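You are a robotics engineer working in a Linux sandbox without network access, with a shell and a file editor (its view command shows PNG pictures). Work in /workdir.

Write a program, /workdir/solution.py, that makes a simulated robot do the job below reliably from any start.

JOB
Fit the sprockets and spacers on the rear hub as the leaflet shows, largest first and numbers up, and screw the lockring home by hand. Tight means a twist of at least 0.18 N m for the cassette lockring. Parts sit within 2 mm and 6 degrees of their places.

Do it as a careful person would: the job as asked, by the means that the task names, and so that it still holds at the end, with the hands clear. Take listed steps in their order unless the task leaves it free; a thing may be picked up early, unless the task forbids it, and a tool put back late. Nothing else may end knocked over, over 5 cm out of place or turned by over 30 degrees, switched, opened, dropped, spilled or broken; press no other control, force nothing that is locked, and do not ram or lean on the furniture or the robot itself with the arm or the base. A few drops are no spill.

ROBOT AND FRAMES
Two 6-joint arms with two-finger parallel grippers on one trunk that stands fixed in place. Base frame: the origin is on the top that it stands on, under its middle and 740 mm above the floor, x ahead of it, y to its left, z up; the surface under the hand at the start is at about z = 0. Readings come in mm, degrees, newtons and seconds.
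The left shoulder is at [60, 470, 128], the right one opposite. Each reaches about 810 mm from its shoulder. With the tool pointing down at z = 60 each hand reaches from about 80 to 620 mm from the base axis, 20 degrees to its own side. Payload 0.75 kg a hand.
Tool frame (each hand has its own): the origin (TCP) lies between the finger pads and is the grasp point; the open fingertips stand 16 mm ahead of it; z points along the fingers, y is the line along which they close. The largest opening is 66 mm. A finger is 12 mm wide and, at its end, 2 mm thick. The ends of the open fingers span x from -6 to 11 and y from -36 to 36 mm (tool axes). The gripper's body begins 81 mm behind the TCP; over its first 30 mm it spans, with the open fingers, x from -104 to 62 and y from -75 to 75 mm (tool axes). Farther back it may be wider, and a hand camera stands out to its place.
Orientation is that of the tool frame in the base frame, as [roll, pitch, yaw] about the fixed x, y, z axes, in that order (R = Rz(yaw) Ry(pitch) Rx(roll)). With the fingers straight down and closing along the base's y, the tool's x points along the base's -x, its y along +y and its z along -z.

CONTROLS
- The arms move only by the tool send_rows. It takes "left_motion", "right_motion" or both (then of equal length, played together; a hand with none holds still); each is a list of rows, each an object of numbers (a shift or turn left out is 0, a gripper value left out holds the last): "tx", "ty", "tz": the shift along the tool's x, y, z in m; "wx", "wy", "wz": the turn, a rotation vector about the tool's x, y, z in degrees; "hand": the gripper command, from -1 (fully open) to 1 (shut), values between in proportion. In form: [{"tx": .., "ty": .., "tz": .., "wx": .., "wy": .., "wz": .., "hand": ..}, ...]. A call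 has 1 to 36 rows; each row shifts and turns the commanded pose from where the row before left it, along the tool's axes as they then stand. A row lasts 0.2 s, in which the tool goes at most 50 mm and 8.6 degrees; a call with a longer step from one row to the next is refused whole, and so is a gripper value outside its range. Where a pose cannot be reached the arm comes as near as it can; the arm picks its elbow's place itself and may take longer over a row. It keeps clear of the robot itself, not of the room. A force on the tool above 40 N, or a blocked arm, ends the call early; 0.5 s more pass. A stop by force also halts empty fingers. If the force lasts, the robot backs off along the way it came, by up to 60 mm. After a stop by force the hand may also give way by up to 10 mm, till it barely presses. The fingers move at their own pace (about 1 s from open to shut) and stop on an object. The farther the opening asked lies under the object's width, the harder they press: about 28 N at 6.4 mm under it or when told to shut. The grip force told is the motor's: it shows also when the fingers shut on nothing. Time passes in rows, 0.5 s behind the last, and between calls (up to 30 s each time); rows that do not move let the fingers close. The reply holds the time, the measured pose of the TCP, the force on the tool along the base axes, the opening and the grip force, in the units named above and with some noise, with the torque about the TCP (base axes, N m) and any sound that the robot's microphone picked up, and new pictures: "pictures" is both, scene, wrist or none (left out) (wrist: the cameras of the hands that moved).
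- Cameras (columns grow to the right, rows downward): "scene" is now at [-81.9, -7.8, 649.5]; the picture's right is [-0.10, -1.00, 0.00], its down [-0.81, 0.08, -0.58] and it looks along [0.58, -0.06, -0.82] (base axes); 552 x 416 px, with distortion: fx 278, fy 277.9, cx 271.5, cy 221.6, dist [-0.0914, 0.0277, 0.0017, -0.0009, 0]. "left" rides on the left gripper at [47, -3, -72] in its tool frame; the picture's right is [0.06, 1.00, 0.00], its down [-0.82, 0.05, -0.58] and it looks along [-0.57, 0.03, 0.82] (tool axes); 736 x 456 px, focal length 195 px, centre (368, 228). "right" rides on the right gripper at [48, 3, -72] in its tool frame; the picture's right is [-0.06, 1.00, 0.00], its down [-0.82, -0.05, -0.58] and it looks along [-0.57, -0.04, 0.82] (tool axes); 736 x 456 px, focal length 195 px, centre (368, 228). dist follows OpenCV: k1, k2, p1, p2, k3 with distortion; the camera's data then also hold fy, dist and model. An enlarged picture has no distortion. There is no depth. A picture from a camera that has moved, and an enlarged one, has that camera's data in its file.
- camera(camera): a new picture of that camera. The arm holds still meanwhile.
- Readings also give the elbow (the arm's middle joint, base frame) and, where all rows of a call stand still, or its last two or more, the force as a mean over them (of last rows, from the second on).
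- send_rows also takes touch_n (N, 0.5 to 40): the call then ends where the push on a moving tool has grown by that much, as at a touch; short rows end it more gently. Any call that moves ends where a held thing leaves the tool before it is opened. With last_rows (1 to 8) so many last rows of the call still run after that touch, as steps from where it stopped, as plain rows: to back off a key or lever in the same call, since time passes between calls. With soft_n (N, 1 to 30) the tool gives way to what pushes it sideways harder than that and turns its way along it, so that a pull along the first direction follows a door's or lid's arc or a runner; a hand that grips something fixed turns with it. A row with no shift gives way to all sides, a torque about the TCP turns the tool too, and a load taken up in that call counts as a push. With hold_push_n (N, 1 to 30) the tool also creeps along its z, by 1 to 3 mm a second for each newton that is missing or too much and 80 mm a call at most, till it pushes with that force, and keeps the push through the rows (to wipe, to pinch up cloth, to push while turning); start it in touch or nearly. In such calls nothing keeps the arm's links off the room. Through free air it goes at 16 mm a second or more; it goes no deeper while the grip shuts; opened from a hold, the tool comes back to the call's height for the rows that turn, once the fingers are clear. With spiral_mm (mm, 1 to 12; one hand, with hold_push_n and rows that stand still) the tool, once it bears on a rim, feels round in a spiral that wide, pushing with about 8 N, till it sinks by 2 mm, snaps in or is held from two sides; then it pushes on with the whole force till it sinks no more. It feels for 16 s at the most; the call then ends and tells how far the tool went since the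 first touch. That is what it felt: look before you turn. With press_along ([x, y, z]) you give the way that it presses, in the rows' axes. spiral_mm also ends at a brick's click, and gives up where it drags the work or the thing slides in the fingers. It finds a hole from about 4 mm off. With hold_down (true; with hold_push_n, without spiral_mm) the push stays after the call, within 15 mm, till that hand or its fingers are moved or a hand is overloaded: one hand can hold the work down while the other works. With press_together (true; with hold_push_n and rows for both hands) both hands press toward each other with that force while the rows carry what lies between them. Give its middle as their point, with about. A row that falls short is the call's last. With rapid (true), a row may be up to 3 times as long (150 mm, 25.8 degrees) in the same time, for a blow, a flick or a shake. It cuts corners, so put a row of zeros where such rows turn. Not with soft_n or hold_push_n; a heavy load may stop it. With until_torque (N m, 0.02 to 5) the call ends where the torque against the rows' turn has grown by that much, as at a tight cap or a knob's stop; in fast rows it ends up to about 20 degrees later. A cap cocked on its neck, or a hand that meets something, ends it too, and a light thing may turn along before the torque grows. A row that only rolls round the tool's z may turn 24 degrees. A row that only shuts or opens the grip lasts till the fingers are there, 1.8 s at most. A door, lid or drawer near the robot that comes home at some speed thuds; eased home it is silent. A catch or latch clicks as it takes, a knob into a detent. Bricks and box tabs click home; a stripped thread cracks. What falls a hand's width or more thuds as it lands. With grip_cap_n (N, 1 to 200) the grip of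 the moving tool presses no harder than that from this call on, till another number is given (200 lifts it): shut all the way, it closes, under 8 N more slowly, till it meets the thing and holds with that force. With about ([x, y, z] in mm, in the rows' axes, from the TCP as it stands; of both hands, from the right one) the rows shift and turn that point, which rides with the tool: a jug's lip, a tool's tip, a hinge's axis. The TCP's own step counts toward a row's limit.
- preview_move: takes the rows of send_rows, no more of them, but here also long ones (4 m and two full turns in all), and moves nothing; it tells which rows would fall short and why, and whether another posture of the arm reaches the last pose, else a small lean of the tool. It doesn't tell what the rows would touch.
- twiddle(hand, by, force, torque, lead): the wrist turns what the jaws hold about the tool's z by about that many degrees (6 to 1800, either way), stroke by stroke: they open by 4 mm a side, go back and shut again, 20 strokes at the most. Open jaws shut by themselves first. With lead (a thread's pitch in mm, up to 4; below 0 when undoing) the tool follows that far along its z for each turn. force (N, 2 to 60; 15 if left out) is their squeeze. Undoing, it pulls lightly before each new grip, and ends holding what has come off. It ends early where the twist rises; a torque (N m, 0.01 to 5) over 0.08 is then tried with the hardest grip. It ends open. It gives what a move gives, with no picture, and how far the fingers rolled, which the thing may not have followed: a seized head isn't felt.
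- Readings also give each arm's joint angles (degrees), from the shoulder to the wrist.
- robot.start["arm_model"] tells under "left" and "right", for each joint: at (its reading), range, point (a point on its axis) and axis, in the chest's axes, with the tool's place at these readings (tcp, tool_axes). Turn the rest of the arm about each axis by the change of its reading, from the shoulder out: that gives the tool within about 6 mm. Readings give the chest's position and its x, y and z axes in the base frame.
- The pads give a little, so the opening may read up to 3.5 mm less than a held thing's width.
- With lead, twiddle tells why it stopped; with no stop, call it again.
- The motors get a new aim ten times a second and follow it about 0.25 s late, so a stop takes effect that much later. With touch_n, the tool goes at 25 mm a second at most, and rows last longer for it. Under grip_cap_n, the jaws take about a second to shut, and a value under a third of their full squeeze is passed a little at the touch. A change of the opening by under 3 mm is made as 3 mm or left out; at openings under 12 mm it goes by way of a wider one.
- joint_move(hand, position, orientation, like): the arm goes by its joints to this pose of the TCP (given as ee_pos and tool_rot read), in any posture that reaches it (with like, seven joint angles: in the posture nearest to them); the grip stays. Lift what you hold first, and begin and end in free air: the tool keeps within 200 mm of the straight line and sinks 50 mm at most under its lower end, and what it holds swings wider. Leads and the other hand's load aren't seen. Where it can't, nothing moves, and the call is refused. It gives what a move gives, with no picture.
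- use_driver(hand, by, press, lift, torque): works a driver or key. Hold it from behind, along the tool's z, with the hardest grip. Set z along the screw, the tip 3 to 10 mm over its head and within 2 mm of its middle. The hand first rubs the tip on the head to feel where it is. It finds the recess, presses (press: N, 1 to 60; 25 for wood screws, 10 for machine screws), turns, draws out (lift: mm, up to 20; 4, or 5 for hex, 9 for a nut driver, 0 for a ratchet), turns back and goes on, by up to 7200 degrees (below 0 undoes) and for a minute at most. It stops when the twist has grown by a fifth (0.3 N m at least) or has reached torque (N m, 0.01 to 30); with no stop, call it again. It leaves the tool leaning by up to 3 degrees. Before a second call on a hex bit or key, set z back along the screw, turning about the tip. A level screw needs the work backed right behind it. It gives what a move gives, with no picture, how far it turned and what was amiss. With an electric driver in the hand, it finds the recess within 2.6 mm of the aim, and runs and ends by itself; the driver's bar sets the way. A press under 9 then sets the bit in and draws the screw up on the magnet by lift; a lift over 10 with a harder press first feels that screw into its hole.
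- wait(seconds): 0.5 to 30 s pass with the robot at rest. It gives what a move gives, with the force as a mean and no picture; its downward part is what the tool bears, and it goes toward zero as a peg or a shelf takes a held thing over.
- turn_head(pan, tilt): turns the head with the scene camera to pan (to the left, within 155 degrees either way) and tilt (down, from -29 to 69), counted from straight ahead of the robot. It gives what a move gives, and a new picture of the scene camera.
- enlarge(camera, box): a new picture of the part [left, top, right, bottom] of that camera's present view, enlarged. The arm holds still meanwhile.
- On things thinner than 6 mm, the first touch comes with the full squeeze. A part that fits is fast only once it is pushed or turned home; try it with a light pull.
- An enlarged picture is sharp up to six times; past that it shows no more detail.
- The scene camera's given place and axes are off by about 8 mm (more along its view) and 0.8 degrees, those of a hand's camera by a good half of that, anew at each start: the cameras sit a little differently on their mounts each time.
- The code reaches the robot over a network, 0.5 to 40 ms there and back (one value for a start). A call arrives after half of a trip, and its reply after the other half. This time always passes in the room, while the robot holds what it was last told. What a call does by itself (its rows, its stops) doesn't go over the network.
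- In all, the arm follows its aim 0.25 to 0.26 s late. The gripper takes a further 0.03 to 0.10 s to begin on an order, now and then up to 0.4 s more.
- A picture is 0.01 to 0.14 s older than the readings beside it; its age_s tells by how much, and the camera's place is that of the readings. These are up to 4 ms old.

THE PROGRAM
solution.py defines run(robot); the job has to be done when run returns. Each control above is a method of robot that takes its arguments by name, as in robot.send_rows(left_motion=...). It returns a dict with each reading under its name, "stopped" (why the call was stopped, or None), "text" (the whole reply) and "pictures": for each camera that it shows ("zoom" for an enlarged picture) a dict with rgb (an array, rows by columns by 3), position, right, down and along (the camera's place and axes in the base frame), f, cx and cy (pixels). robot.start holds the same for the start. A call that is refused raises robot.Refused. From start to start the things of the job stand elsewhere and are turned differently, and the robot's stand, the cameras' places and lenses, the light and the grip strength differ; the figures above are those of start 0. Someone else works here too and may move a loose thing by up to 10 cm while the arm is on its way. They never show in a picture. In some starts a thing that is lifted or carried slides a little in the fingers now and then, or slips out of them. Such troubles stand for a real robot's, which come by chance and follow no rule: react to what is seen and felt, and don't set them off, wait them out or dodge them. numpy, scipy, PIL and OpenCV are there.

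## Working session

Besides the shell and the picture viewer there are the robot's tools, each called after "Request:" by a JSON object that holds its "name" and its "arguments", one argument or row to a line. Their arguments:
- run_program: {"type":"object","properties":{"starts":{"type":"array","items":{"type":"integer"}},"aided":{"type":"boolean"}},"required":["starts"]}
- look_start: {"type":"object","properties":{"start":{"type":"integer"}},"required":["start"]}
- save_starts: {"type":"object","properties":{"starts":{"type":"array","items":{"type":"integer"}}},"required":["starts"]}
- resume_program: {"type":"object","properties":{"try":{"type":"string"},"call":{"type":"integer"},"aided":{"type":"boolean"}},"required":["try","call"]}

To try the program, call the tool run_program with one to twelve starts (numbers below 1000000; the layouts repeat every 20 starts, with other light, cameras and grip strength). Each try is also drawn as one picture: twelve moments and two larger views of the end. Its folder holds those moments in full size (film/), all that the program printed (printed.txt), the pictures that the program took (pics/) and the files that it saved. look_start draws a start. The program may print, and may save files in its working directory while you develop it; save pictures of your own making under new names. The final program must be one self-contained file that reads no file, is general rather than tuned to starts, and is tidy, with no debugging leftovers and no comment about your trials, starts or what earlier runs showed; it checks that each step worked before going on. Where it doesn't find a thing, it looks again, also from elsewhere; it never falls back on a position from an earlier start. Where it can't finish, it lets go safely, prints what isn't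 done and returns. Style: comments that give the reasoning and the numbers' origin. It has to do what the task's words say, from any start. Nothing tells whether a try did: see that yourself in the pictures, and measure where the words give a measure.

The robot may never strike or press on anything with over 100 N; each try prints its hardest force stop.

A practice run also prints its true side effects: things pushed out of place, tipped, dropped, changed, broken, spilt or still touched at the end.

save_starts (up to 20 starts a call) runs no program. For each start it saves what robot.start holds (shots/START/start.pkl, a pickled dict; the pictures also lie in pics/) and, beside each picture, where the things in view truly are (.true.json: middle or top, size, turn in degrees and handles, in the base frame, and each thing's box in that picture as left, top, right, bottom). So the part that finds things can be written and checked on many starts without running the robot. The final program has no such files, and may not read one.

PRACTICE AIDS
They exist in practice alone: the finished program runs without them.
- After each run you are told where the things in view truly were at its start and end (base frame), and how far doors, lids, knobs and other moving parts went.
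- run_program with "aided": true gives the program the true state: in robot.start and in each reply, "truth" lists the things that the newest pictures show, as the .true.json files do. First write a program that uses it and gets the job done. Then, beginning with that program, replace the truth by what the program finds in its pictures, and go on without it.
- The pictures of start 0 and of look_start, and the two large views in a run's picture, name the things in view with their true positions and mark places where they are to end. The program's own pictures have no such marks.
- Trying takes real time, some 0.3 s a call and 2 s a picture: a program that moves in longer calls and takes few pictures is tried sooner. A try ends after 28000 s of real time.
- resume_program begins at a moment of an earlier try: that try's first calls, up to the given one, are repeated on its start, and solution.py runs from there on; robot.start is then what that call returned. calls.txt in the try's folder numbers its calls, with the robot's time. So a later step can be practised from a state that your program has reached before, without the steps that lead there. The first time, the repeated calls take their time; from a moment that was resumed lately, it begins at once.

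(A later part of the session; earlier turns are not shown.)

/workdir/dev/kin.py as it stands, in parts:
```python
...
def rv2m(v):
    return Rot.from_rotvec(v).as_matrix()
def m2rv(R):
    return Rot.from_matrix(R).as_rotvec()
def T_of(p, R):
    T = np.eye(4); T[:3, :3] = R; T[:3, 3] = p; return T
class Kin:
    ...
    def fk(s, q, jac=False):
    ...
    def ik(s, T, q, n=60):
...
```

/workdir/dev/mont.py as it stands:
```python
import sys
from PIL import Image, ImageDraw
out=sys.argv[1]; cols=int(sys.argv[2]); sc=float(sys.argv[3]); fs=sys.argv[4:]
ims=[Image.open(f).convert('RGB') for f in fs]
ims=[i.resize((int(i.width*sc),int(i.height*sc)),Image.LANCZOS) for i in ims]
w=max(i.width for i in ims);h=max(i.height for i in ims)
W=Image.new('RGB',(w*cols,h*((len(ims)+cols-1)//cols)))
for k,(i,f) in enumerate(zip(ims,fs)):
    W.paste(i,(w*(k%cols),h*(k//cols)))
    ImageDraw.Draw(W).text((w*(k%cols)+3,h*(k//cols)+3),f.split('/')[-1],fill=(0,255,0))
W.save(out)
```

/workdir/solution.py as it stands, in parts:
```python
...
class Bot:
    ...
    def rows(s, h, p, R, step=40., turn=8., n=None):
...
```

```bash
cd /workdir && cat > dev/vis.py <<'EOF'
import numpy as np, cv2
from kin import *
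def inv(T):
    return T_of(-T[:3, :3].T @ T[:3, 3], T[:3, :3].T)
def xf(T, P):
    return P @ T[:3, :3].T + T[:3, 3]
def step_T(d):
    return T_of(d[:3], rv2m(d[3:6]))
class View:
    def __init__(s, pic):
        s.rgb = pic['rgb']; s.f, s.c = pic['f'], np.array([pic['cx'], pic['cy']]) - 0.5
        U, _, V = np.linalg.svd(np.array([pic['right'], pic['down'], pic['along']]).T)
        s.T = T_of(pic['position'], U @ V); s.h, s.w = s.rgb.shape[:2]
        s.cache = {}
    def px(s, P):
        return s.c + s.f * P[..., :2] / np.maximum(P[..., 2:], 1e-3)
    def img(s, sigma):
        if sigma not in s.cache: s.cache[sigma] = cv2.GaussianBlur(s.rgb.astype(np.float32), (0, 0), sigma)
        return s.cache[sigma]
    def at(s, uv, sigma=0.8):
        sh = uv.shape[:-1]; u = uv.reshape(-1, 2).astype(np.float32); n = len(u)
        u = np.vstack([u, np.zeros((-n % 1024, 2), np.float32)]).reshape(-1, 1024, 2)
        return cv2.remap(s.img(sigma), u, None, cv2.INTER_LINEAR, borderMode=cv2.BORDER_REPLICATE).reshape(-1, 3)[:n].reshape(*sh, 3)
    def inside(s, uv, m=0):
        return (uv[..., 0] > m) & (uv[..., 1] > m) & (uv[..., 0] < s.w - 1 - m) & (uv[..., 1] < s.h - 1 - m)
def circle(r, z, n=48, c=(0, 0)):
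    a = np.arange(n) * 2 * np.pi / n
    N = np.c_[np.cos(a), np.sin(a), 0 * a]
    return N * r + [c[0], c[1], z], N
def polygon(V, z, step, margin=0.0):
    V = np.array(V, float); P = []; N = []
    for a, b in zip(V, np.roll(V, -1, 0)):
        L = np.linalg.norm(b - a); d = (b - a) / L
        n = max(1, int(round((L - 2 * margin) / step)))
        for t in margin + (np.arange(n) + .5) / n * (L - 2 * margin):
            P.append([*(a + d * t), z]); N.append([d[1], -d[0], 0])
    return np.array(P), np.array(N)
def rect(x0, x1, y0, y1):
    return [(x0, y0), (x1, y0), (x1, y1), (x0, y1)]
def outline(v, T, P, N):
    Pc = xf(T, P); uv = v.px(Pc)
    t = v.px(xf(T, P + 0.01 * np.cross([0, 0, 1], N))) - uv
    n = np.c_[t[:, 1], -t[:, 0]]; n /= np.linalg.norm(n, axis=1, keepdims=True) + 1e-12
    n *= np.sign(np.sum(n * (v.px(xf(T, P + 0.01 * N)) - uv), 1))[:, None]
    return Pc, uv, n
def draw(v, T, P, col=(0, 255, 0), img=None, sc=1):
    if img is None: img = cv2.resize(v.rgb, None, fx=sc, fy=sc, interpolation=cv2.INTER_CUBIC)
    Pc = xf(T, P)
    for u in (v.px(Pc)[Pc[:, 2] > 5] + .5) * sc - .5:
        if abs(u).max() < 5000: cv2.circle(img, (int(round(u[0] * 16)), int(round(u[1] * 16))), 12, col, -1, cv2.LINE_AA, 4)
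    return img
def rectify(v, T, z, half, res=0.1, c=(0, 0)):
    g = np.arange(-half, half, res) + res / 2
    Y, X = np.meshgrid(-g, -g)   # up = +x, left = +y
    uv = v.px(xf(T, np.dstack([X + c[0], Y + c[1], 0 * X + z]))).astype(np.float32)
    return cv2.remap(v.rgb, uv, None, cv2.INTER_CUBIC)
EOF
cat > dev/board0.py <<'EOF'
from vis import *
import pickle
PEGS = {'s1':(-80,89),'s2':(-80,157),'s3':(-80,225),'17':(60,-215),'15':(-65,-115),'13':(55,-110),'11':(-65,-210)}
def blue(c): return (c[...,2]-c[...,0])/(c.sum(-1)+40)
def lum(c): return c.mean(-1)
def model(rp=14.0):
    P,N=polygon(rect(-130,130,-270,270),30,6,5); G=[0]*len(P)
    for k,c in PEGS.items():
        p,n=circle(rp,52,24,c); P=np.vstack([P,p]);N=np.vstack([N,n]);G+=[1]*len(p)
    return P,N,np.array(G)
def feat(c,G):
    f=np.where(G.reshape(-1,*[1]*(c.ndim-2))==0,blue(c)*4,(c[...,0]-c[...,2]+0.3*c[...,1])/130)
    return f
def coarse(v,T,P,N,G):
    best=[]
    for rz in np.radians(np.arange(-8,9,2)):
      for tz in (-12,0,12):
        T1=T_of([0,0,tz],rv2m([0,0,rz]))@T
        for rx in np.radians(np.arange(-8,8.1,1.6)):
            for ry in np.radians(np.arange(-8,8.1,1.6)):
                T2=T_of([0,0,0],rv2m([rx,ry,0]))@T1
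                Pc,uv,n=outline(v,T2,P,N); ok=v.inside(uv,4)&(Pc[:,2]>20)
                a=v.at(uv-4*n,2.0);b=v.at(uv+4*n,2.0)
                s=np.clip(feat(a,G)-feat(b,G),0,.5)*(lum(b)>45)
                best.append((s[ok].sum(),T2))
    best.sort(key=lambda x:-x[0]); return [b[1] for b in best[:3]]
def match(v,T,P,N,G,span):
    Pc,uv,n=outline(v,T,P,N)
    s=np.arange(-span-1,span+1.01,.5)
    c=v.at(uv[:,None]+s[None,:,None]*n[:,None],0.7)
    f=feat(c,G); g=f[:,:-2]-f[:,2:]
    k=np.argmax(g[:,1:-1],1)+1; i=np.arange(len(P))
    # refine on plain colour difference
    gl=np.linalg.norm(c[:,:-2]-c[:,2:],axis=2)
    for _ in range(2):
        k=np.clip(k+(gl[i,k+1]>gl[i,k])-1*(gl[i,k-1]>gl[i,k]),1,gl.shape[1]-2)
    a,b,cc=gl[i,k-1],gl[i,k],gl[i,k+1]
    o=s[k+1]+.5*np.clip(.5*(a-cc)/np.minimum(a-2*b+cc,-1e-6),-1,1)
    out=c[i,np.minimum(k+7,c.shape[1]-1)]
    ok=v.inside(uv,span+2)&(Pc[:,2]>20)&(g[i,k]>.07)&((lum(out)>60)|(G==1))
    return uv+o[:,None]*n,n,ok
def refine(v,T,P,N,G,spans=(10,6,4,2,2)):
    for span in spans:
        m,n,ok=match(v,T,P,N,G,span)
        for it in range(4):
            Pc=xf(T,P);r=np.sum((v.px(Pc)-m)*n,1)
            g=np.c_[n,-(n*Pc[:,:2]).sum(1)/Pc[:,2]]*v.f/Pc[:,2:]
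            J=np.c_[g,np.cross(Pc,g)]
            w=ok/(1+(r/(span*.15))**2)**2
            d=-np.linalg.solve(J.T@(J*w[:,None])+np.diag([.002]*3+[10]*3),J.T@(w*r))
            T=step_T(d)@T
    return T,(ok&(abs(r)<.6)).sum(),np.linalg.inv(J.T@(J*w[:,None])+1e-6*np.eye(6))
if __name__=='__main__':
    import sys
    run=sys.argv[1]
    L=pickle.load(open(f'/workdir/runs/{run}/log.pkl','rb'))
    B=[t['centre'] for t in L[0][2]['truth'] if 'board' in t['name']][0]; TB=T_of([B[0],B[1],0],np.eye(3))
    P,N,G=model(); out={}
    for i,(nm,k,r) in enumerate(L):
        if nm!='camera' or k['camera']=='scene': continue
        v=View(r['pictures'][k['camera']]); T0=inv(v.T)@TB
        res=[refine(v,T,P,N,G) for T in coarse(v,T0,P[::2],N[::2],G[::2])]
        T,n,C=max(res,key=lambda x:x[1]); out[i]=(T,n,C)
        W=TB@inv(T)
        print(i,k['camera'],n,'dp',(W[:3,3]-v.T[:3,3]).round(1),'dr',np.degrees(m2rv(W[:3,:3]@v.T[:3,:3].T)).round(2),'sd',np.sqrt(np.diag(C)[:3].max()).round(2))
        cv2.imwrite(f'/tmp/b_{run}_{i:03d}.png',draw(v,T,P)[...,::-1])
    pickle.dump(out,open(f'/workdir/runs/{run}/poses.pkl','wb'))
EOF
cd dev; (python3 board0.py 006_start2 > /tmp/o2.txt &  python3 board0.py 006_start9 > /tmp/o9.txt; wait); cat /tmp/o9.txt
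```

```text
5 left 72 dp [-4.   9.4  6. ] dr [ 1.21  0.12 -4.18] sd 1.35
8 left 148 dp [-7.7  8.2 -1.8] dr [ 2.76 -2.59 -3.96] sd 0.53
11 left 106 dp [-4.7  6.7  3. ] dr [-0.16  0.26 -4.2 ] sd 1.11
14 left 32 dp [14.9 15.4 14.2] dr [-4.   -0.25 -1.51] sd 3.11
17 left 126 dp [-0.1  8.9  1.7] dr [ 1.47  0.4  -3.95] sd 0.55
20 left 83 dp [1.5 0.3 1.9] dr [-4.44 -7.22 -2.22] sd 2.08
23 left 120 dp [ 4.3 -0.1 -0.1] dr [ 2.73 -0.87 -3.34] sd 0.67
26 left 111 dp [-0.1  4.6 -1. ] dr [ 1.74 -0.48 -3.8 ] sd 0.68
29 left 76 dp [ 4.2 16.3 -1.6] dr [-0.21 -9.26 -1.69] sd 2.37
32 left 135 dp [4.8 7.7 4.8] dr [ 1.61  1.06 -3.12] sd 0.47
35 left 219 dp [5.5 9.2 3.9] dr [ 2.04  0.25 -3.37] sd 0.89
38 left 176 dp [7.3 8.1 3.1] dr [ 2.04  1.03 -3.32] sd 1.33
41 left 169 dp [6.1 8.6 2.2] dr [ 1.99  1.29 -3.03] sd 1.3
44 left 123 dp [ 6.6  8.8 -1.1] dr [ 3.1  -1.04 -3.46] sd 1.37
47 left 126 dp [ 4.8  8.9 -3.4] dr [ 2.93 -1.28 -2.7 ] sd 1.48
50 left 150 dp [ 8.7  4.7 -1.2] dr [ 1.79 -1.06 -4.35] sd 1.62
53 left 102 dp [7.5 0.  1.7] dr [ 0.15 -3.82 -2.91] sd 1.64
56 left 102 dp [7.8 0.2 1.9] dr [ 0.18 -3.72 -2.91] sd 1.57
59 left 79 dp [ 5.4 -8.9  2. ] dr [-0.61 -2.7  -3.78] sd 2.76
62 left 156 dp [7.1 1.  2.5] dr [ 3.11 -1.04 -3.71] sd 1.55
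65 left 146 dp [ 6.  -5.4  1.6] dr [ 0.97 -2.05 -3.98] sd 2.62
68 left 138 dp [ 5.5 -2.2  2.1] dr [ 0.84 -2.22 -4.01] sd 2.87
71 left 143 dp [ 5.6 -4.6  1.3] dr [ 0.8  -2.08 -4.04] sd 2.71
74 left 137 dp [ 5.7 -3.8  1.9] dr [ 0.89 -2.11 -3.99] sd 2.88
77 left 136 dp [ 5.4 -2.9  1.9] dr [ 0.86 -2.2  -4.02] sd 2.73
80 left 132 dp [ 5.7 -3.8  1.8] dr [ 0.83 -2.12 -4.02] sd 3.15
83 left 146 dp [ 5.2 -1.8  1.7] dr [ 1.1  -2.11 -4.06] sd 2.66
86 left 150 dp [ 5.4 -4.   2.5] dr [ 1.28 -2.06 -4.12] sd 1.88
89 left 144 dp [ 5.1 -4.2  1.2] dr [ 1.17 -1.91 -4.09] sd 2.13
92 left 151 dp [ 5.4 -4.1  2.1] dr [ 1.26 -1.95 -4.13] sd 2.38
95 left 150 dp [ 5.2 -2.2  2.5] dr [ 1.22 -2.09 -4.07] sd 2.32
98 left 150 dp [ 5.3 -3.4  1.9] dr [ 1.19 -1.98 -4.09] sd 2.5
101 left 155 dp [ 5.3 -3.4  1.9] dr [ 1.2  -2.01 -4.07] sd 2.04
104 left 155 dp [ 5.2 -3.3  2. ] dr [ 1.21 -1.96 -4.07] sd 2.29
106 left 154 dp [ 5.2 -2.9  2. ] dr [ 1.18 -1.96 -4.09] sd 1.98
109 left 144 dp [ 5.3 -4.   1.7] dr [ 1.16 -1.94 -4.08] sd 2.3
112 left 130 dp [ 5.3 -4.2  1. ] dr [ 1.08 -2.05 -4.11] sd 2.06
115 left 116 dp [ 5.3 -6.8  0.5] dr [ 1.1  -1.97 -4.28] sd 2.48
118 left 106 dp [ 4.7 -5.8  0.7] dr [ 1.05 -2.12 -4.1 ] sd 2.73
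121 left 81 dp [ 5.3 14.5  3.7] dr [ 0.8  -2.31 -3.98] sd 2.36
125 right 81 dp [-5.3  5.2 -1.6] dr [ 1.01  0.78 -6.  ] sd 0.78
128 right 69 dp [-3.1  1.  -2.8] dr [ 3.2   2.49 -5.39] sd 0.64
131 right 76 dp [-5.6 -1.  -3.3] dr [-0.3  -0.41 -5.19] sd 0.78
134 right 116 dp [-8.8  4.3 -3.4] dr [ 1.16  0.31 -5.68] sd 0.77
137 right 136 dp [-8.7 -6.5  2.2] dr [ 7.29  3.84 -4.03] sd 1.0
140 right 137 dp [-10.9  -4.6   3. ] dr [ 5.35  1.86 -4.08] sd 1.89
143 right 141 dp [-8.1 -3.2 -2.8] dr [ 1.28  5.41 -3.92] sd 0.79
146 right 154 dp [-7.8  0.5 -5.4] dr [ 1.27  5.04 -3.88] sd 0.49
149 right 182 dp [-12.8  -3.7   0.4] dr [-1.08  3.26 -4.64] sd 0.62
152 right 179 dp [-10.4  -3.5   2.1] dr [-1.1   3.89 -4.65] sd 0.88
155 right 151 dp [-8.9  1.3 -1.8] dr [ 1.21  5.12 -3.63] sd 0.38
158 right 264 dp [-11.3  -0.8  -2.8] dr [ 1.17  4.57 -3.16] sd 0.76
161 right 139 dp [-8.2 -2.7 -1.5] dr [ 0.01  5.76 -2.77] sd 1.73
164 right 183 dp [-10.9  -2.4  -3.4] dr [ 0.02  5.08 -3.6 ] sd 1.09
167 right 67 dp [10.5 -1.7 21.8] dr [-4.08  5.53 -0.83] sd 12.04
170 right 76 dp [-6.  12.4  3.4] dr [ 0.04  5.66 -1.49] sd 2.69
173 right 285 dp [-12.   -6.7  -1.7] dr [-0.55  3.23 -3.98] sd 1.24
176 right 210 dp [-8.1 -3.8 -0.9] dr [-0.27  4.98 -3.94] sd 0.58
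179 right 219 dp [-7.8 -4.  -1. ] dr [-0.17  5.02 -3.92] sd 0.65
182 right 206 dp [-7.9 -3.8 -1. ] dr [-0.24  5.   -3.94] sd 0.62
185 right 213 dp [-8.2 -3.9 -1. ] dr [-0.25  4.94 -3.96] sd 0.65
188 right 210 dp [-8.3 -3.9 -1.2] dr [-0.2   5.   -3.96] sd 0.6
191 right 206 dp [-7.9 -3.9 -1.1] dr [-0.23  4.97 -3.94] sd 0.61
194 right 207 dp [-8.2 -4.  -1.4] dr [-0.13  4.96 -3.99] sd 0.65
197 right 209 dp [-8.3 -4.  -1.1] dr [-0.18  4.99 -3.98] sd 0.61
200 right 208 dp [-8.4 -3.9 -1. ] dr [-0.3   4.95 -3.97] sd 0.6
203 right 204 dp [-8.3 -3.9 -1.1] dr [-0.32  4.93 -3.93] sd 0.59
206 right 207 dp [-8.1 -4.  -0.9] dr [-0.28  4.92 -3.97] sd 0.59
209 right 209 dp [-8.3 -3.9 -1. ] dr [-0.21  4.96 -3.97] sd 0.66
212 right 208 dp [-7.8 -3.9 -1. ] dr [-0.2   5.01 -3.98] sd 0.67
215 right 209 dp [-8.2 -3.7 -0.9] dr [-0.22  4.95 -3.96] sd 0.68
217 right 213 dp [-8.2 -3.7 -0.8] dr [-0.26  4.94 -3.95] sd 0.62
220 right 218 dp [-8.3 -3.7 -0.8] dr [-0.27  4.97 -3.91] sd 0.62
223 right 214 dp [-8.2 -3.8 -0.8] dr [-0.27  5.   -3.91] sd 0.63
226 right 220 dp [-8.3 -4.  -1.2] dr [-0.15  4.98 -3.94] sd 0.63
229 right 186 dp [-11.2  -3.9  -4. ] dr [-0.02  4.25 -3.98] sd 0.57
232 right 149 dp [-8.4 -4.4 -2. ] dr [-0.    4.95 -3.93] sd 0.6
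```

```bash
cd /tmp && python3 /workdir/dev/mont.py /tmp/a.png 2 1.0 b_006_start9_017.png b_006_start9_044.png b_006_start9_098.png b_006_start9_176.png
```

```text
(no output)
```

View /tmp/a.png

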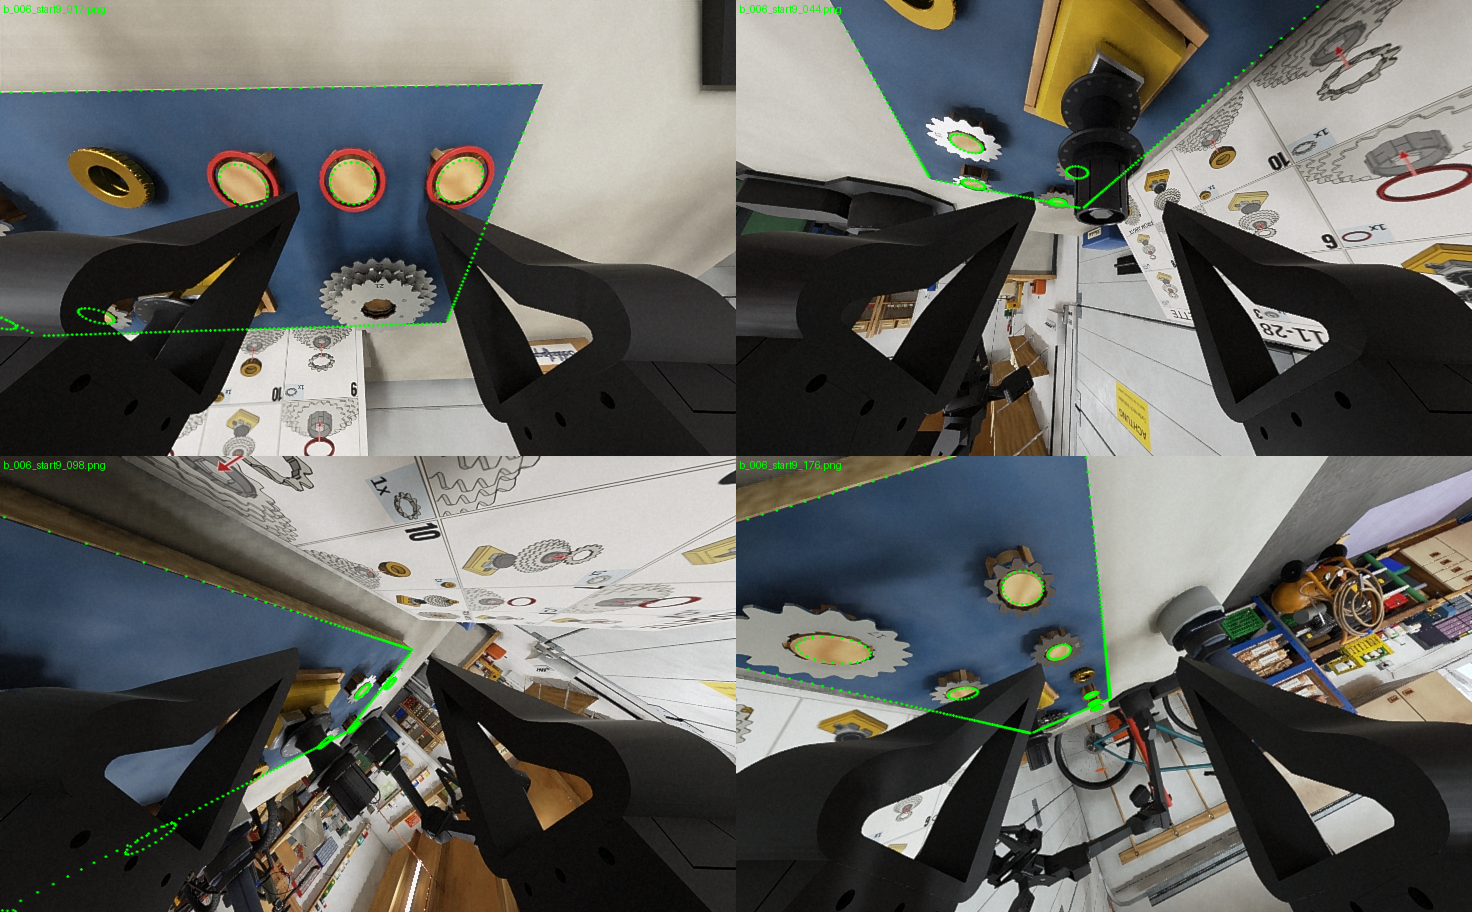

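```bash
cd /workdir/dev && cat > /tmp/an.py <<'EOF'
import sys; sys.path.insert(0,'/workdir/dev')
from board0 import *
np.set_printoptions(precision=2,suppress=True,linewidth=170)
# run 004: single views straight above each part
L=pickle.load(open('/workdir/runs/004_start0/log.pkl','rb'))
TB=T_of([340,20,0],np.eye(3)); P,N,G=model()
C={'17':(60,-215,50),'13':(55,-110,50),'15':(-65,-115,50),'11':(-65,-210,53),'lock':(-82,0,44),'cl':(45,175,60),'sp':(-80,157,51)}
D={n:r for n,r in L}; ims=[]
for k,c in C.items():
    v=View(list(D[k]['pictures'].values())[0]); T0=inv(v.T)@TB
    T,n,_=max([refine(v,T,P,N,G) for T in coarse(v,T0,P[::2],N[::2],G[::2])],key=lambda x:x[1])
    z=View(D[k+'z']['pictures']['zoom'])
    im=rectify(z,T,c[2],25,0.08,c[:2]).copy()
    for r in (14,15,16,17,18,21): cv2.circle(im,(312*16,312*16),int(r/0.08*16),(0,255,0),1,cv2.LINE_AA,4) if k in ('sp','lock') and r in (15,21) or r==15 else 0
    cv2.putText(im,k,(5,20),0,.7,(0,255,0),2); ims.append(im); print(k,n)
ims.append(ims[-1]*0)
cv2.imwrite('/tmp/a.png',np.vstack([np.hstack(ims[:3]),np.hstack([ims[3],ims[5],ims[6]])])[...,::-1])
EOF
python3 /tmp/an.py
```

```text
17 79
13 65
15 146
11 140
lock 194
cl 70
sp 125
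```

View /tmp/a.png

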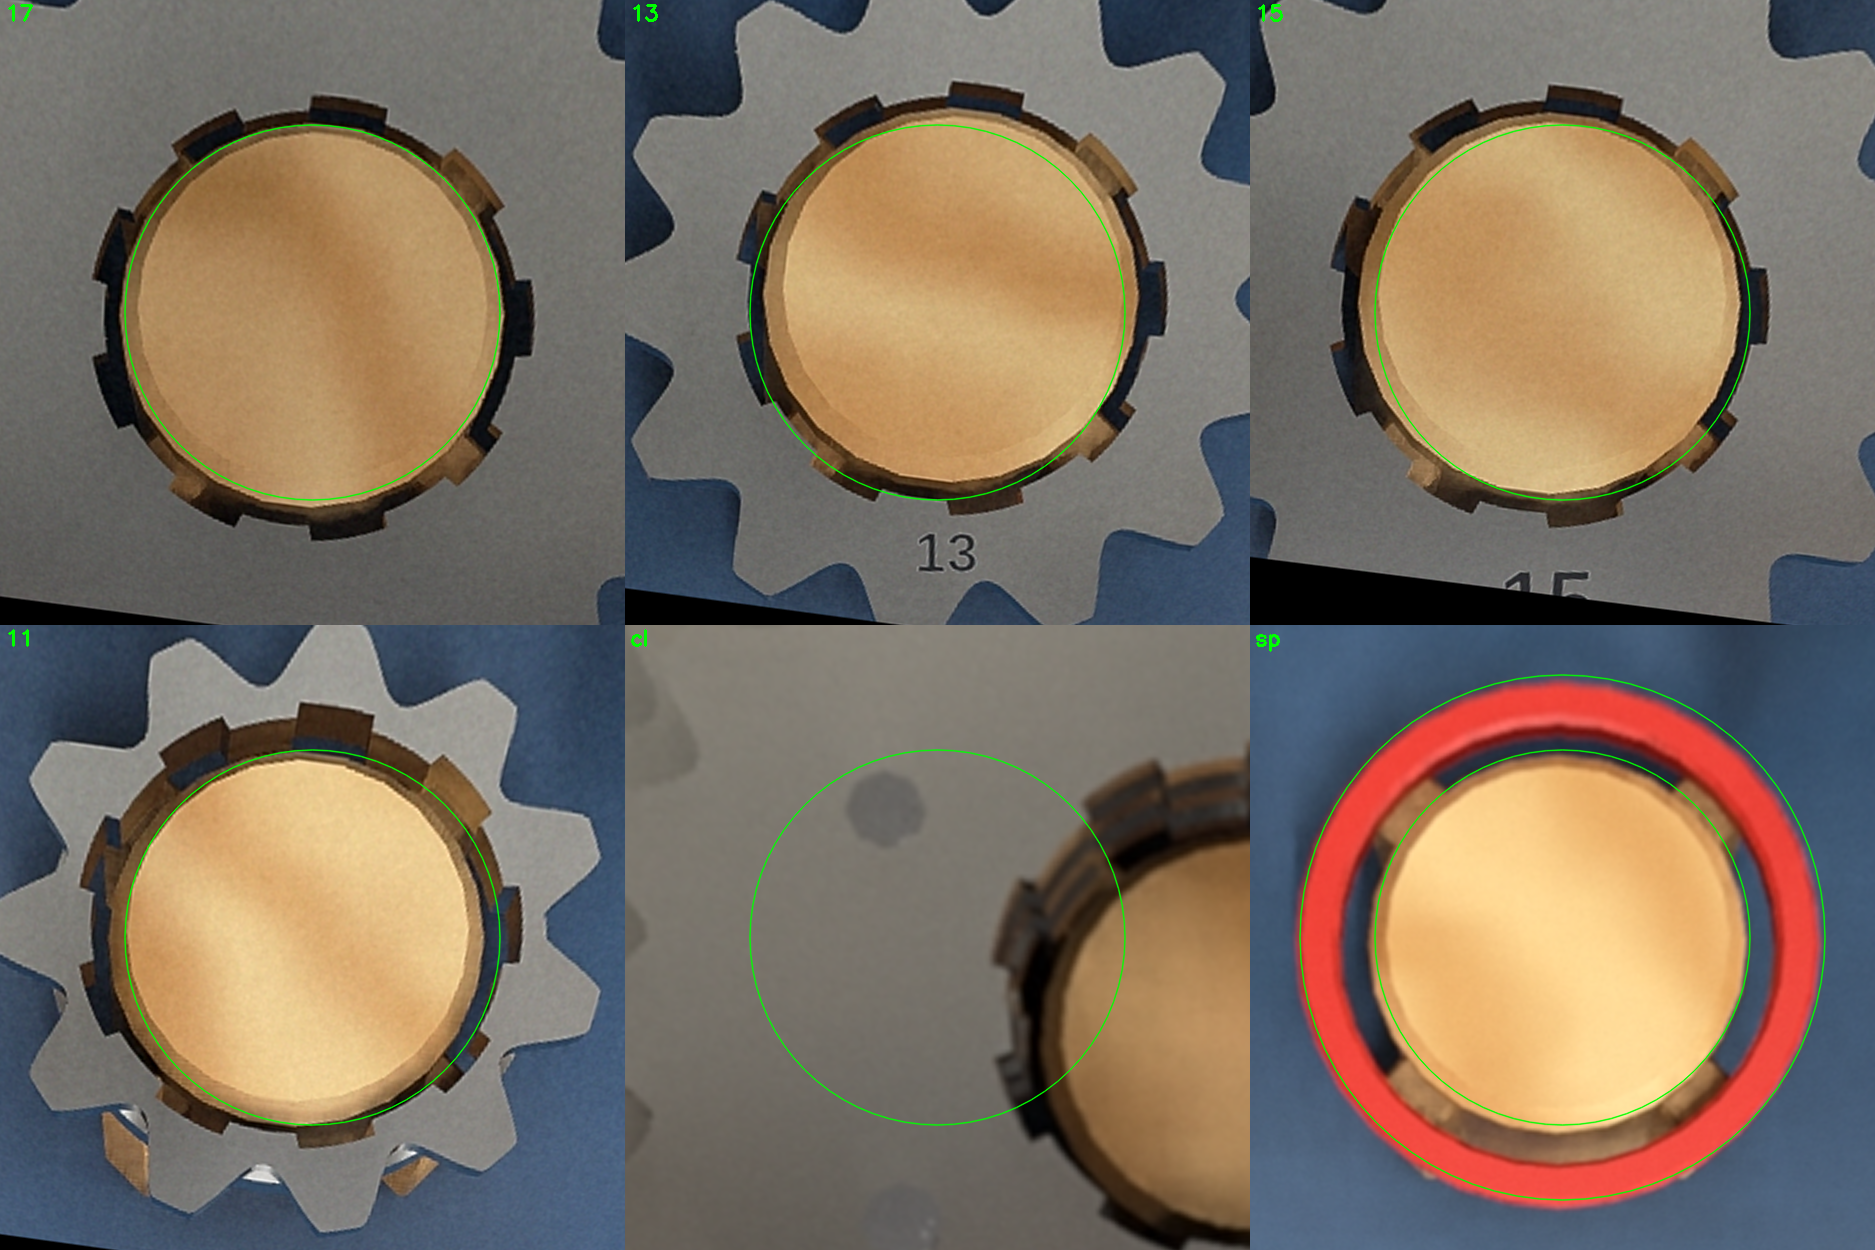

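```bash
cd /workdir && cat > dev/base2.py <<'EOF'
import cv2, pickle, time
np.set_printoptions(precision=2, suppress=True, linewidth=160)
def rot_of(rpy):
    return Rot.from_euler('xyz', rpy, degrees=True).as_matrix()
def down(yaw=0.0, lean=0.0):
    return Rot.from_euler('z', yaw, degrees=True).as_matrix() @ Rot.from_euler('y', -lean, degrees=True).as_matrix() @ np.diag([-1.0, 1.0, -1.0])
def proj(pic, P):
    d = np.array(P, float) - pic['position']
    z = d @ pic['along']
    return np.array([pic['cx'] + pic['f'] * (d @ pic['right']) / z, pic['cy'] + pic['f'] * (d @ pic['down']) / z])
class Bot:
    def __init__(s, robot):
        s.r = robot; s.last = robot.start; s.log = [('start', {}, robot.start)]
        s.K = {h: Kin(robot.start, h) for h in ('left', 'right')}
        s.qc = {h: s.q(h) for h in s.K}
    def T(s, h):
        return T_of(s.last[h + '_ee_pos'], rot_of(s.last[h + '_tool_rot']))
    def q(s, h):
        return s.K[h].ik(s.T(h), np.radians(np.array(s.last[h + '_joint angles'])[[0, 1, 3, 4, 5, 6]]))[0]
    def call(s, name, **k):
        r = getattr(s.r, name)(**k)
        if 'left_ee_pos' in r: s.last = r
        else: r = {**{a: v for a, v in s.last.items() if a not in ('truth', 'pictures')}, **r}
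        s.log.append((name, k, dict(r, qc=dict(s.qc))))
        return r
    def play(s, h, path, hand=None, still=0, **k):
        K = s.K[h]; rows = []; T0 = K.fk(s.qc[h])
        for q in path:
            T = K.fk(q); t = T0[:3, :3].T @ (T[:3, 3] - T0[:3, 3]) / 1000; w = np.degrees(m2rv(T0[:3, :3].T @ T[:3, :3])); T0 = T
            rows.append(dict(tx=t[0], ty=t[1], tz=t[2], wx=w[0], wy=w[1], wz=w[2])); s.qc[h] = q
        rows += [{} for _ in range(still)]
        if hand is not None: rows[0]['hand'] = hand
        while rows:
            r = s.call('send_rows', **{h + '_motion': rows[:36]}, **k); rows = rows[36:]
            if r['stopped']: print('stopped', r['stopped']); break
        if np.abs(s.q(h) - s.qc[h]).max() > np.radians(3): print('OFF', h, np.degrees(s.qc[h] - s.q(h)), r['text'][-400:]); raise RuntimeError
        return r
    def ok(s, q):
        return np.degrees(q[2]) > 24 and np.degrees(q[4]) > 14 and np.degrees(q[2]) < 158
    def go(s, h, p, R, **k):
        K = s.K[h]; T0 = K.fk(s.qc[h]); p = np.array(p, float)
        rv = m2rv(T0[:3, :3].T @ R); n = int(max(1, np.ceil(np.linalg.norm(p - T0[:3, 3]) / 35), np.ceil(np.degrees(np.linalg.norm(rv)) / 7)))
        q = s.qc[h]; path = []
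        for t in np.arange(1, n + 1) / n:
            q, e = K.ik(T_of(T0[:3, 3] * (1 - t) + p * t, T0[:3, :3] @ rv2m(rv * t)), q); path.append(q)
            if e > .1 or not s.ok(q): print('skip', h, p, np.degrees(q), e); return None
        return s.play(h, path, **k)
    def save(s):
        pickle.dump(s.log, open('log.pkl', 'wb'))
EOF
cat > dev/e4.py <<'EOF'
def run(robot):
    b = Bot(robot)
    T = {t['name']: np.array(t['centre']) for t in robot.start['truth']}
    B = T['cassette work board'] * [1, 1, 0]
    rng = np.random.default_rng(0)
    IT = {'cl':(45,175,56,70),'s1':(-80,89,50,30),'s2':(-80,157,50,30),'s3':(-80,225,50,30),'17':(60,-215,50,45),'15':(-65,-115,50,42),'13':(55,-110,50,38),'11':(-65,-210,52,34),'lock':(-82,0,40,30),'hub':(30,0,140,36),'vise':(30,0,45,75)}
    def shot(h, items):
        r = b.call('camera', camera=h); pic = r['pictures'][h]
        for k in items.split():
            P = B + IT[k][:3]; z = (P - pic['position']) @ pic['along']
            if z < 30: continue
            c = proj(pic, P); half = np.clip(IT[k][3] * 195 / z + 22, 40, 220)
            if not (0 < c[0] < 736 and 0 < c[1] < 456): continue
            hw = half / .62
            c = np.clip(c, [hw, half], [736-hw, 456-half])
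            b.call('enlarge', camera=h, box=[c[0]-hw,c[1]-half,c[0]+hw,c[1]+half]); b.log[-1][1]['item'] = k
    try:
        b.go('right', [250, -330, 250], down())
        b.go('left', [250, 330, 250], down())
        b.call('camera', camera='scene')
        for h, sg in (('left', 1), ('right', -1)):
            if h == 'left':
                P = [([45,175,150],-30,0,'cl vise hub s2'),([30,195,125],-50,20,'cl vise hub'),([70,175,150],20,-20,'cl s1 s2 s3'),([-20,130,150],-30,0,'cl s1 s2 s3 lock vise'),
                 ([-80,157,100],0,0,'s1 s2 s3'),([-80,89,100],-60,20,'s1 lock 15 vise'),
                 ([-82,0,95],-30,0,'lock s1 15 vise'),([-82,0,90],-60,35,'lock 15 11'),([-60,0,200],-60,0,'lock 15 vise hub s1'),
                 ([30,0,190],-60,0,'hub vise lock 13'),([30,0,185],-60,25,'hub vise 13 17'),([30,0,185],-20,25,'hub vise cl 13'),([30,0,185],-110,25,'hub vise 15 lock'),
                 ([30,0,190],30,10,'hub vise cl lock'),([30,0,190],-170,5,'hub vise lock s1'),([0,40,190],-60,25,'hub vise lock 13 15')]
            else:
                P = [([60,-215,100],0,0,'17 13'),([60,-215,95],40,30,'17 13 vise hub'),([85,-180,120],40,-20,'17 13 15 11'),
                 ([-65,-210,100],0,0,'11 15'),([-65,-210,90],60,30,'11 15 lock'),([-45,-170,120],60,-20,'11 15 13 17'),
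                 ([-65,-115,100],20,0,'15 11 lock'),([-65,-115,90],60,30,'15 lock vise'),
                 ([55,-110,100],20,0,'13 17 vise'),([45,-120,95],50,30,'13 vise hub'),([0,-120,200],50,10,'13 17 15 vise hub lock'),
                 ([30,0,185],60,30,'hub vise cl s1'),([30,0,185],20,30,'hub vise 13'),([30,0,185],110,30,'hub vise s1 lock'),([0,-40,190],60,25,'hub vise lock cl')]
            for p, yaw, lean, it in P:
                if b.go(h, B + p, down(yaw, lean), still=2): shot(h, it)
            b.go(h, B + [0, sg*40, 190], down(-sg*60, 25))
            q0 = b.qc[h]
            for i in range(70):
                amp = np.radians([1.2, 1.6, 1.6, 2, 2, 2]); per = np.array([23, 34, 28, 19, 25, 21])
                q = q0 + amp * 2 / np.pi * np.arcsin(np.sin(2 * np.pi * (i + 1) / per))
                b.play(h, [q], still=2)
                if i % 4 == 3 and h == 'left': shot(h, 'vise')
            b.go(h, B + [-40, sg * 150, 170], down(0, 0))
            for g in (-1, -0.5, 0, 0.5, 0.8, 1):
                b.play(h, [], hand=g, still=7)
                b.call('camera', camera=h)
                b.call('enlarge', camera=h, box=[248, 130, 488, 279])
            b.go(h, [250, sg * 330, 250], down(), hand=-1)
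    finally:
        b.save()
EOF
cat dev/kin.py dev/base2.py dev/e4.py > solution.py
```

```text
(no output)
```

Request:
{"name": "run_program", "arguments": {
  "starts": [3,9],
  "aided": true
}}

```text
start 3: the program ran to its end; ended at 275 s after 387 calls; force stops 0; side effects: none; picture: runs/007_start3/film.png
truly, at the start (base frame, mm): sprocket cluster middle [285.0, 195.0, 54.0], turned -90.0 degrees; spacer ring middle [160.0, 245.0, 50.0], turned -90.0 degrees; seventeen-tooth sprocket middle [300.0, -195.0, 49.0], turned -90.0 degrees; spacer ring middle [160.0, 177.0, 50.0], turned -90.0 degrees; fifteen-tooth sprocket middle [175.0, -95.0, 49.0], turned -90.0 degrees; spacer ring middle [160.0, 109.0, 50.0], turned -90.0 degrees; thirteen-tooth sprocket middle [295.0, -90.0, 49.0], turned -90.0 degrees; collared sprocket middle [175.0, -190.0, 51.0], turned -90.0 degrees; cassette lockring middle [158.0, 20.0, 37.0], turned -90.0 degrees; rear hub middle [270.0, 20.0, 92.0], turned -90.0 degrees; cassette work board middle [240.0, 20.0, 26.0], turned -90.0 degrees; cassette leaflet middle [532.0, 59.0, 133.0], turned -91.0 degrees
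truly, at the end (base frame, mm): sprocket cluster middle [285.0, 195.0, 54.0], turned -90.0 degrees; spacer ring middle [160.0, 245.0, 50.0], turned -90.0 degrees; seventeen-tooth sprocket middle [300.0, -195.0, 49.0], turned -90.0 degrees; spacer ring middle [160.0, 177.0, 50.0], turned -90.0 degrees; fifteen-tooth sprocket middle [175.0, -95.0, 49.0], turned -90.0 degrees; spacer ring middle [160.0, 109.0, 50.0], turned -90.0 degrees; thirteen-tooth sprocket middle [295.0, -90.0, 49.0], turned -90.0 degrees; collared sprocket middle [175.0, -190.0, 51.0], turned -90.0 degrees; cassette lockring middle [158.0, 20.0, 37.0], turned -90.0 degrees; rear hub middle [270.0, 20.0, 92.0], turned -90.0 degrees; cassette work board middle [240.0, 20.0, 26.0], turned -90.0 degrees; spares tin middle [560.0, -465.0, 28.0], turned -96.0 degrees; abrasives box middle [560.0, 505.0, 35.0], turned -86.0 degrees; cassette leaflet middle [532.0, 59.0, 133.0], turned -91.0 degrees
skip left [270.  20. 190.] [ 65.84  36.64  42.82  -2.27 107.81 175.  ] 13.45716329985517

start 9: the program ran to its end; ended at 275 s after 387 calls; force stops 0; side effects: none; picture: runs/007_start9/film.png
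truly, at the start (base frame, mm): sprocket cluster middle [335.0, 195.0, 54.0], turned -90.0 degrees; spacer ring middle [210.0, 245.0, 50.0], turned -90.0 degrees; seventeen-tooth sprocket middle [350.0, -195.0, 49.0], turned -90.0 degrees; spacer ring middle [210.0, 177.0, 50.0], turned -90.0 degrees; fifteen-tooth sprocket middle [225.0, -95.0, 49.0], turned -90.0 degrees; spacer ring middle [210.0, 109.0, 50.0], turned -90.0 degrees; thirteen-tooth sprocket middle [345.0, -90.0, 49.0], turned -90.0 degrees; collared sprocket middle [225.0, -190.0, 51.0], turned -90.0 degrees; cassette lockring middle [208.0, 20.0, 37.0], turned -90.0 degrees; rear hub middle [320.0, 20.0, 92.0], turned -90.0 degrees; cassette work board middle [290.0, 20.0, 26.0], turned -90.0 degrees; cassette leaflet middle [554.0, -27.0, 133.0], turned -85.0 degrees
truly, at the end (base frame, mm): sprocket cluster middle [335.0, 195.0, 54.0], turned -90.0 degrees; spacer ring middle [210.0, 245.0, 50.0], turned -90.0 degrees; seventeen-tooth sprocket middle [350.0, -195.0, 49.0], turned -90.0 degrees; spacer ring middle [210.0, 177.0, 50.0], turned -90.0 degrees; fifteen-tooth sprocket middle [225.0, -95.0, 49.0], turned -90.0 degrees; spacer ring middle [210.0, 109.0, 50.0], turned -90.0 degrees; thirteen-tooth sprocket middle [345.0, -90.0, 49.0], turned -90.0 degrees; collared sprocket middle [225.0, -190.0, 51.0], turned -90.0 degrees; cassette lockring middle [208.0, 20.0, 37.0], turned -90.0 degrees; rear hub middle [320.0, 20.0, 92.0], turned -90.0 degrees; cassette work board middle [290.0, 20.0, 26.0], turned -90.0 degrees; spares tin middle [610.0, -465.0, 28.0], turned -96.0 degrees
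skip left [320.  20. 190.] [ 61.7   46.97  23.84  -4.97 115.96 159.42] 0.00042765830348427995
```

```bash
cd /workdir && cat > /tmp/an.py <<'EOF'
import sys; sys.path.insert(0,'/workdir/dev')
from kin import *; from base import *
from PIL import Image, ImageDraw
W=Image.new('RGB',(1800,1000),'white'); D=ImageDraw.Draw(W)
row=0
for run in ('007_start3','007_start9'):
  L=pickle.load(open(f'/workdir/runs/{run}/log.pkl','rb'))
  for h in ('left','right'):
    K=Kin(L[0][2],h); X=[]
    for n,k,r in L:
        if n=='send_rows' and h+'_motion' in k and len(k[h+'_motion'])==3 and 'hand' not in k[h+'_motion'][0]:
            q=K.ik(T_of(r[h+'_ee_pos'],rot_of(r[h+'_tool_rot'])),r['qc'][h])[0]
            J=K.fk(q,True)[1]; tau=J.T@np.r_[np.array(r[h+'_force'])/1000,r[h+'_moment']]
            X.append([np.degrees(r['qc'][h]),np.degrees(q),tau])
    X=np.array(X)[-70:]
    for j in range(6):
        c=X[:,0,j].mean(); ox,oy=150+300*j,125+250*row
        D.line([ox-110,oy+110,ox+110,oy-110],fill='gray')
        D.line([(ox+(a-c)*55,oy-(b-c)*55) for a,b in X[:,:2,j]],fill='blue')
        for a,b in X[:,:2,j]: D.ellipse([ox+(a-c)*55-2,oy-(b-c)*55-2,ox+(a-c)*55+2,oy-(b-c)*55+2],fill='red')
    e=X[:,0]-X[:,1]
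    print(run,h,'e lo',np.percentile(e,10,0),'hi',np.percentile(e,90,0))
    print('   tau lo',np.percentile(X[:,2],10,0),'hi',np.percentile(X[:,2],90,0),'kp',np.array([np.polyfit(np.radians(e[:,j]),X[:,2,j],1)[0] for j in range(6)]),'corr',np.array([np.corrcoef(e[:,j],X[:,2,j])[0,1] for j in range(6)]))
    row+=1
W.save('/tmp/a.png')
EOF
python3 /tmp/an.py
```

```text
007_start3 left e lo [-0.24 -0.82 -0.73 -0.14 -0.18 -0.51] hi [0.22 0.5  0.19 0.45 0.43 0.09]
   tau lo [-0.38 -0.7  -2.15 -0.12 -1.38 -0.06] hi [0.32 1.44 1.9  0.16 1.11 0.06] kp [ -35.43  -44.59 -209.6    -8.07 -132.16   -3.06] corr [-0.41 -0.5  -0.88 -0.3  -0.59 -0.24]
007_start3 right e lo [-0.3  -0.83 -0.79  0.18 -0.22 -0.43] hi [0.14 0.64 0.01 0.7  0.36 0.14]
   tau lo [-0.33 -0.72 -1.91 -0.13 -1.42 -0.04] hi [0.4  1.17 1.57 0.17 1.06 0.05] kp [ -21.04  -37.47 -187.2   -11.64 -118.92   -2.72] corr [-0.21 -0.55 -0.79 -0.37 -0.49 -0.3 ]
007_start9 left e lo [-0.3  -0.95 -0.5  -0.07 -0.39 -0.49] hi [0.12 0.4  0.29 0.59 0.26 0.12]
   tau lo [-0.34 -0.56 -1.91 -0.13 -1.38 -0.06] hi [0.27 1.12 1.69 0.13 1.07 0.06] kp [ -26.61  -37.51 -204.07   -8.49 -106.68   -1.8 ] corr [-0.32 -0.53 -0.8  -0.33 -0.51 -0.17]
007_start9 right e lo [-0.17 -0.9  -0.63 -0.07 -0.34 -0.42] hi [0.24 0.49 0.17 0.55 0.34 0.27]
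   tau lo [-0.27 -0.66 -2.03 -0.12 -1.55 -0.05] hi [0.34 1.36 1.77 0.14 1.14 0.04] kp [ -33.02  -40.41 -175.23   -5.23 -127.71   -2.06] corr [-0.35 -0.5  -0.69 -0.22 -0.56 -0.28]
```

View /tmp/a.png

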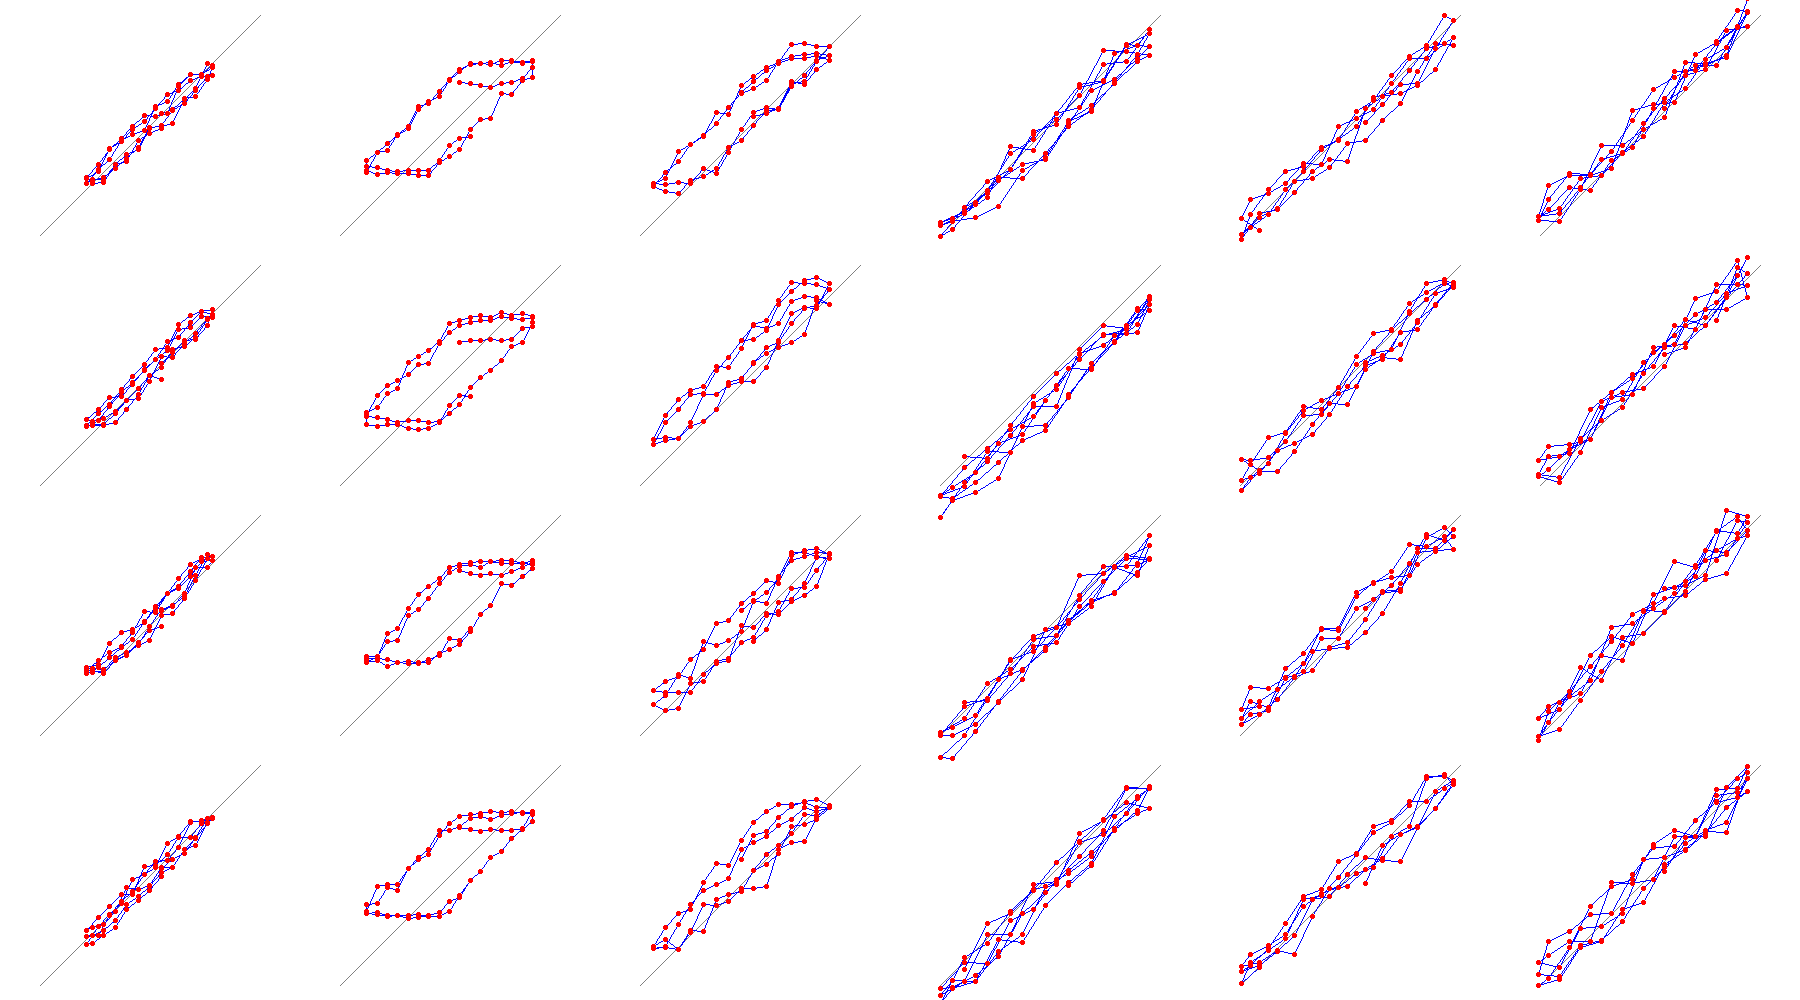

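```bash
cd /workdir && cat > dev/e5.py <<'EOF'
def run(robot):
    b = Bot(robot); h = 'left'
    try:
        b.go('right', [250, -330, 250], down())
        b.go(h, [250, 80, 200], down(-60, 25), still=3)
        def series(name, n, f):
            P = []; t0 = b.last['clock']
            for i in range(n):
                b.call('send_rows', **f(i)); T = b.T(h); P.append(np.r_[T[:3, 3], np.degrees(b.q(h))])
            P = np.array(P); D = np.diff(P, axis=0)
            print(name, 'dt %.2f' % ((b.last['clock'] - t0) / n), 'mean', D.mean(0)[:3], 'sd', D.std(0))
            print('    ', ' '.join('%.1f,%.1f,%.1f' % tuple(d) for d in D[:12, :3]))
        series('zero', 8, lambda i: dict(left_motion=[{}]))
        series('1e-3mm', 14, lambda i: dict(left_motion=[dict(ty=1e-6)]))
        series('0.05mm', 14, lambda i: dict(left_motion=[dict(ty=5e-5)]))
        series('0.3mm', 20, lambda i: dict(left_motion=[dict(ty=3e-4)]))
        series('0.3mm+4still', 20, lambda i: dict(left_motion=[dict(ty=3e-4)] + [{}] * 4))
        series('0.3mm in 5', 20, lambda i: dict(left_motion=[dict(ty=6e-5)] * 5))
        series('0.3mm touch', 20, lambda i: dict(left_motion=[dict(ty=3e-4)], touch_n=30))
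        series('-1mm', 20, lambda i: dict(left_motion=[dict(ty=-1e-3)]))
        series('2mm x5', 12, lambda i: dict(left_motion=[dict(ty=4e-4)] * 5))
        series('0.3mm soft', 14, lambda i: dict(left_motion=[dict(ty=3e-4)], soft_n=30))
        series('0.3mm rapid', 14, lambda i: dict(left_motion=[dict(ty=3e-4)], rapid=True))
        series('roll', 14, lambda i: dict(left_motion=[dict(wz=0.3)]))
        series('hand', 8, lambda i: dict(left_motion=[dict(hand=-1 + .1 * i)]))
        series('back and forth', 10, lambda i: dict(left_motion=[dict(ty=-0.01), {}, dict(ty=0.005)] + [dict(ty=0.001)] * 5))
    finally:
        b.save()
EOF
cat dev/kin.py dev/base2.py dev/e5.py > solution.py
```

```text
(no output)
```

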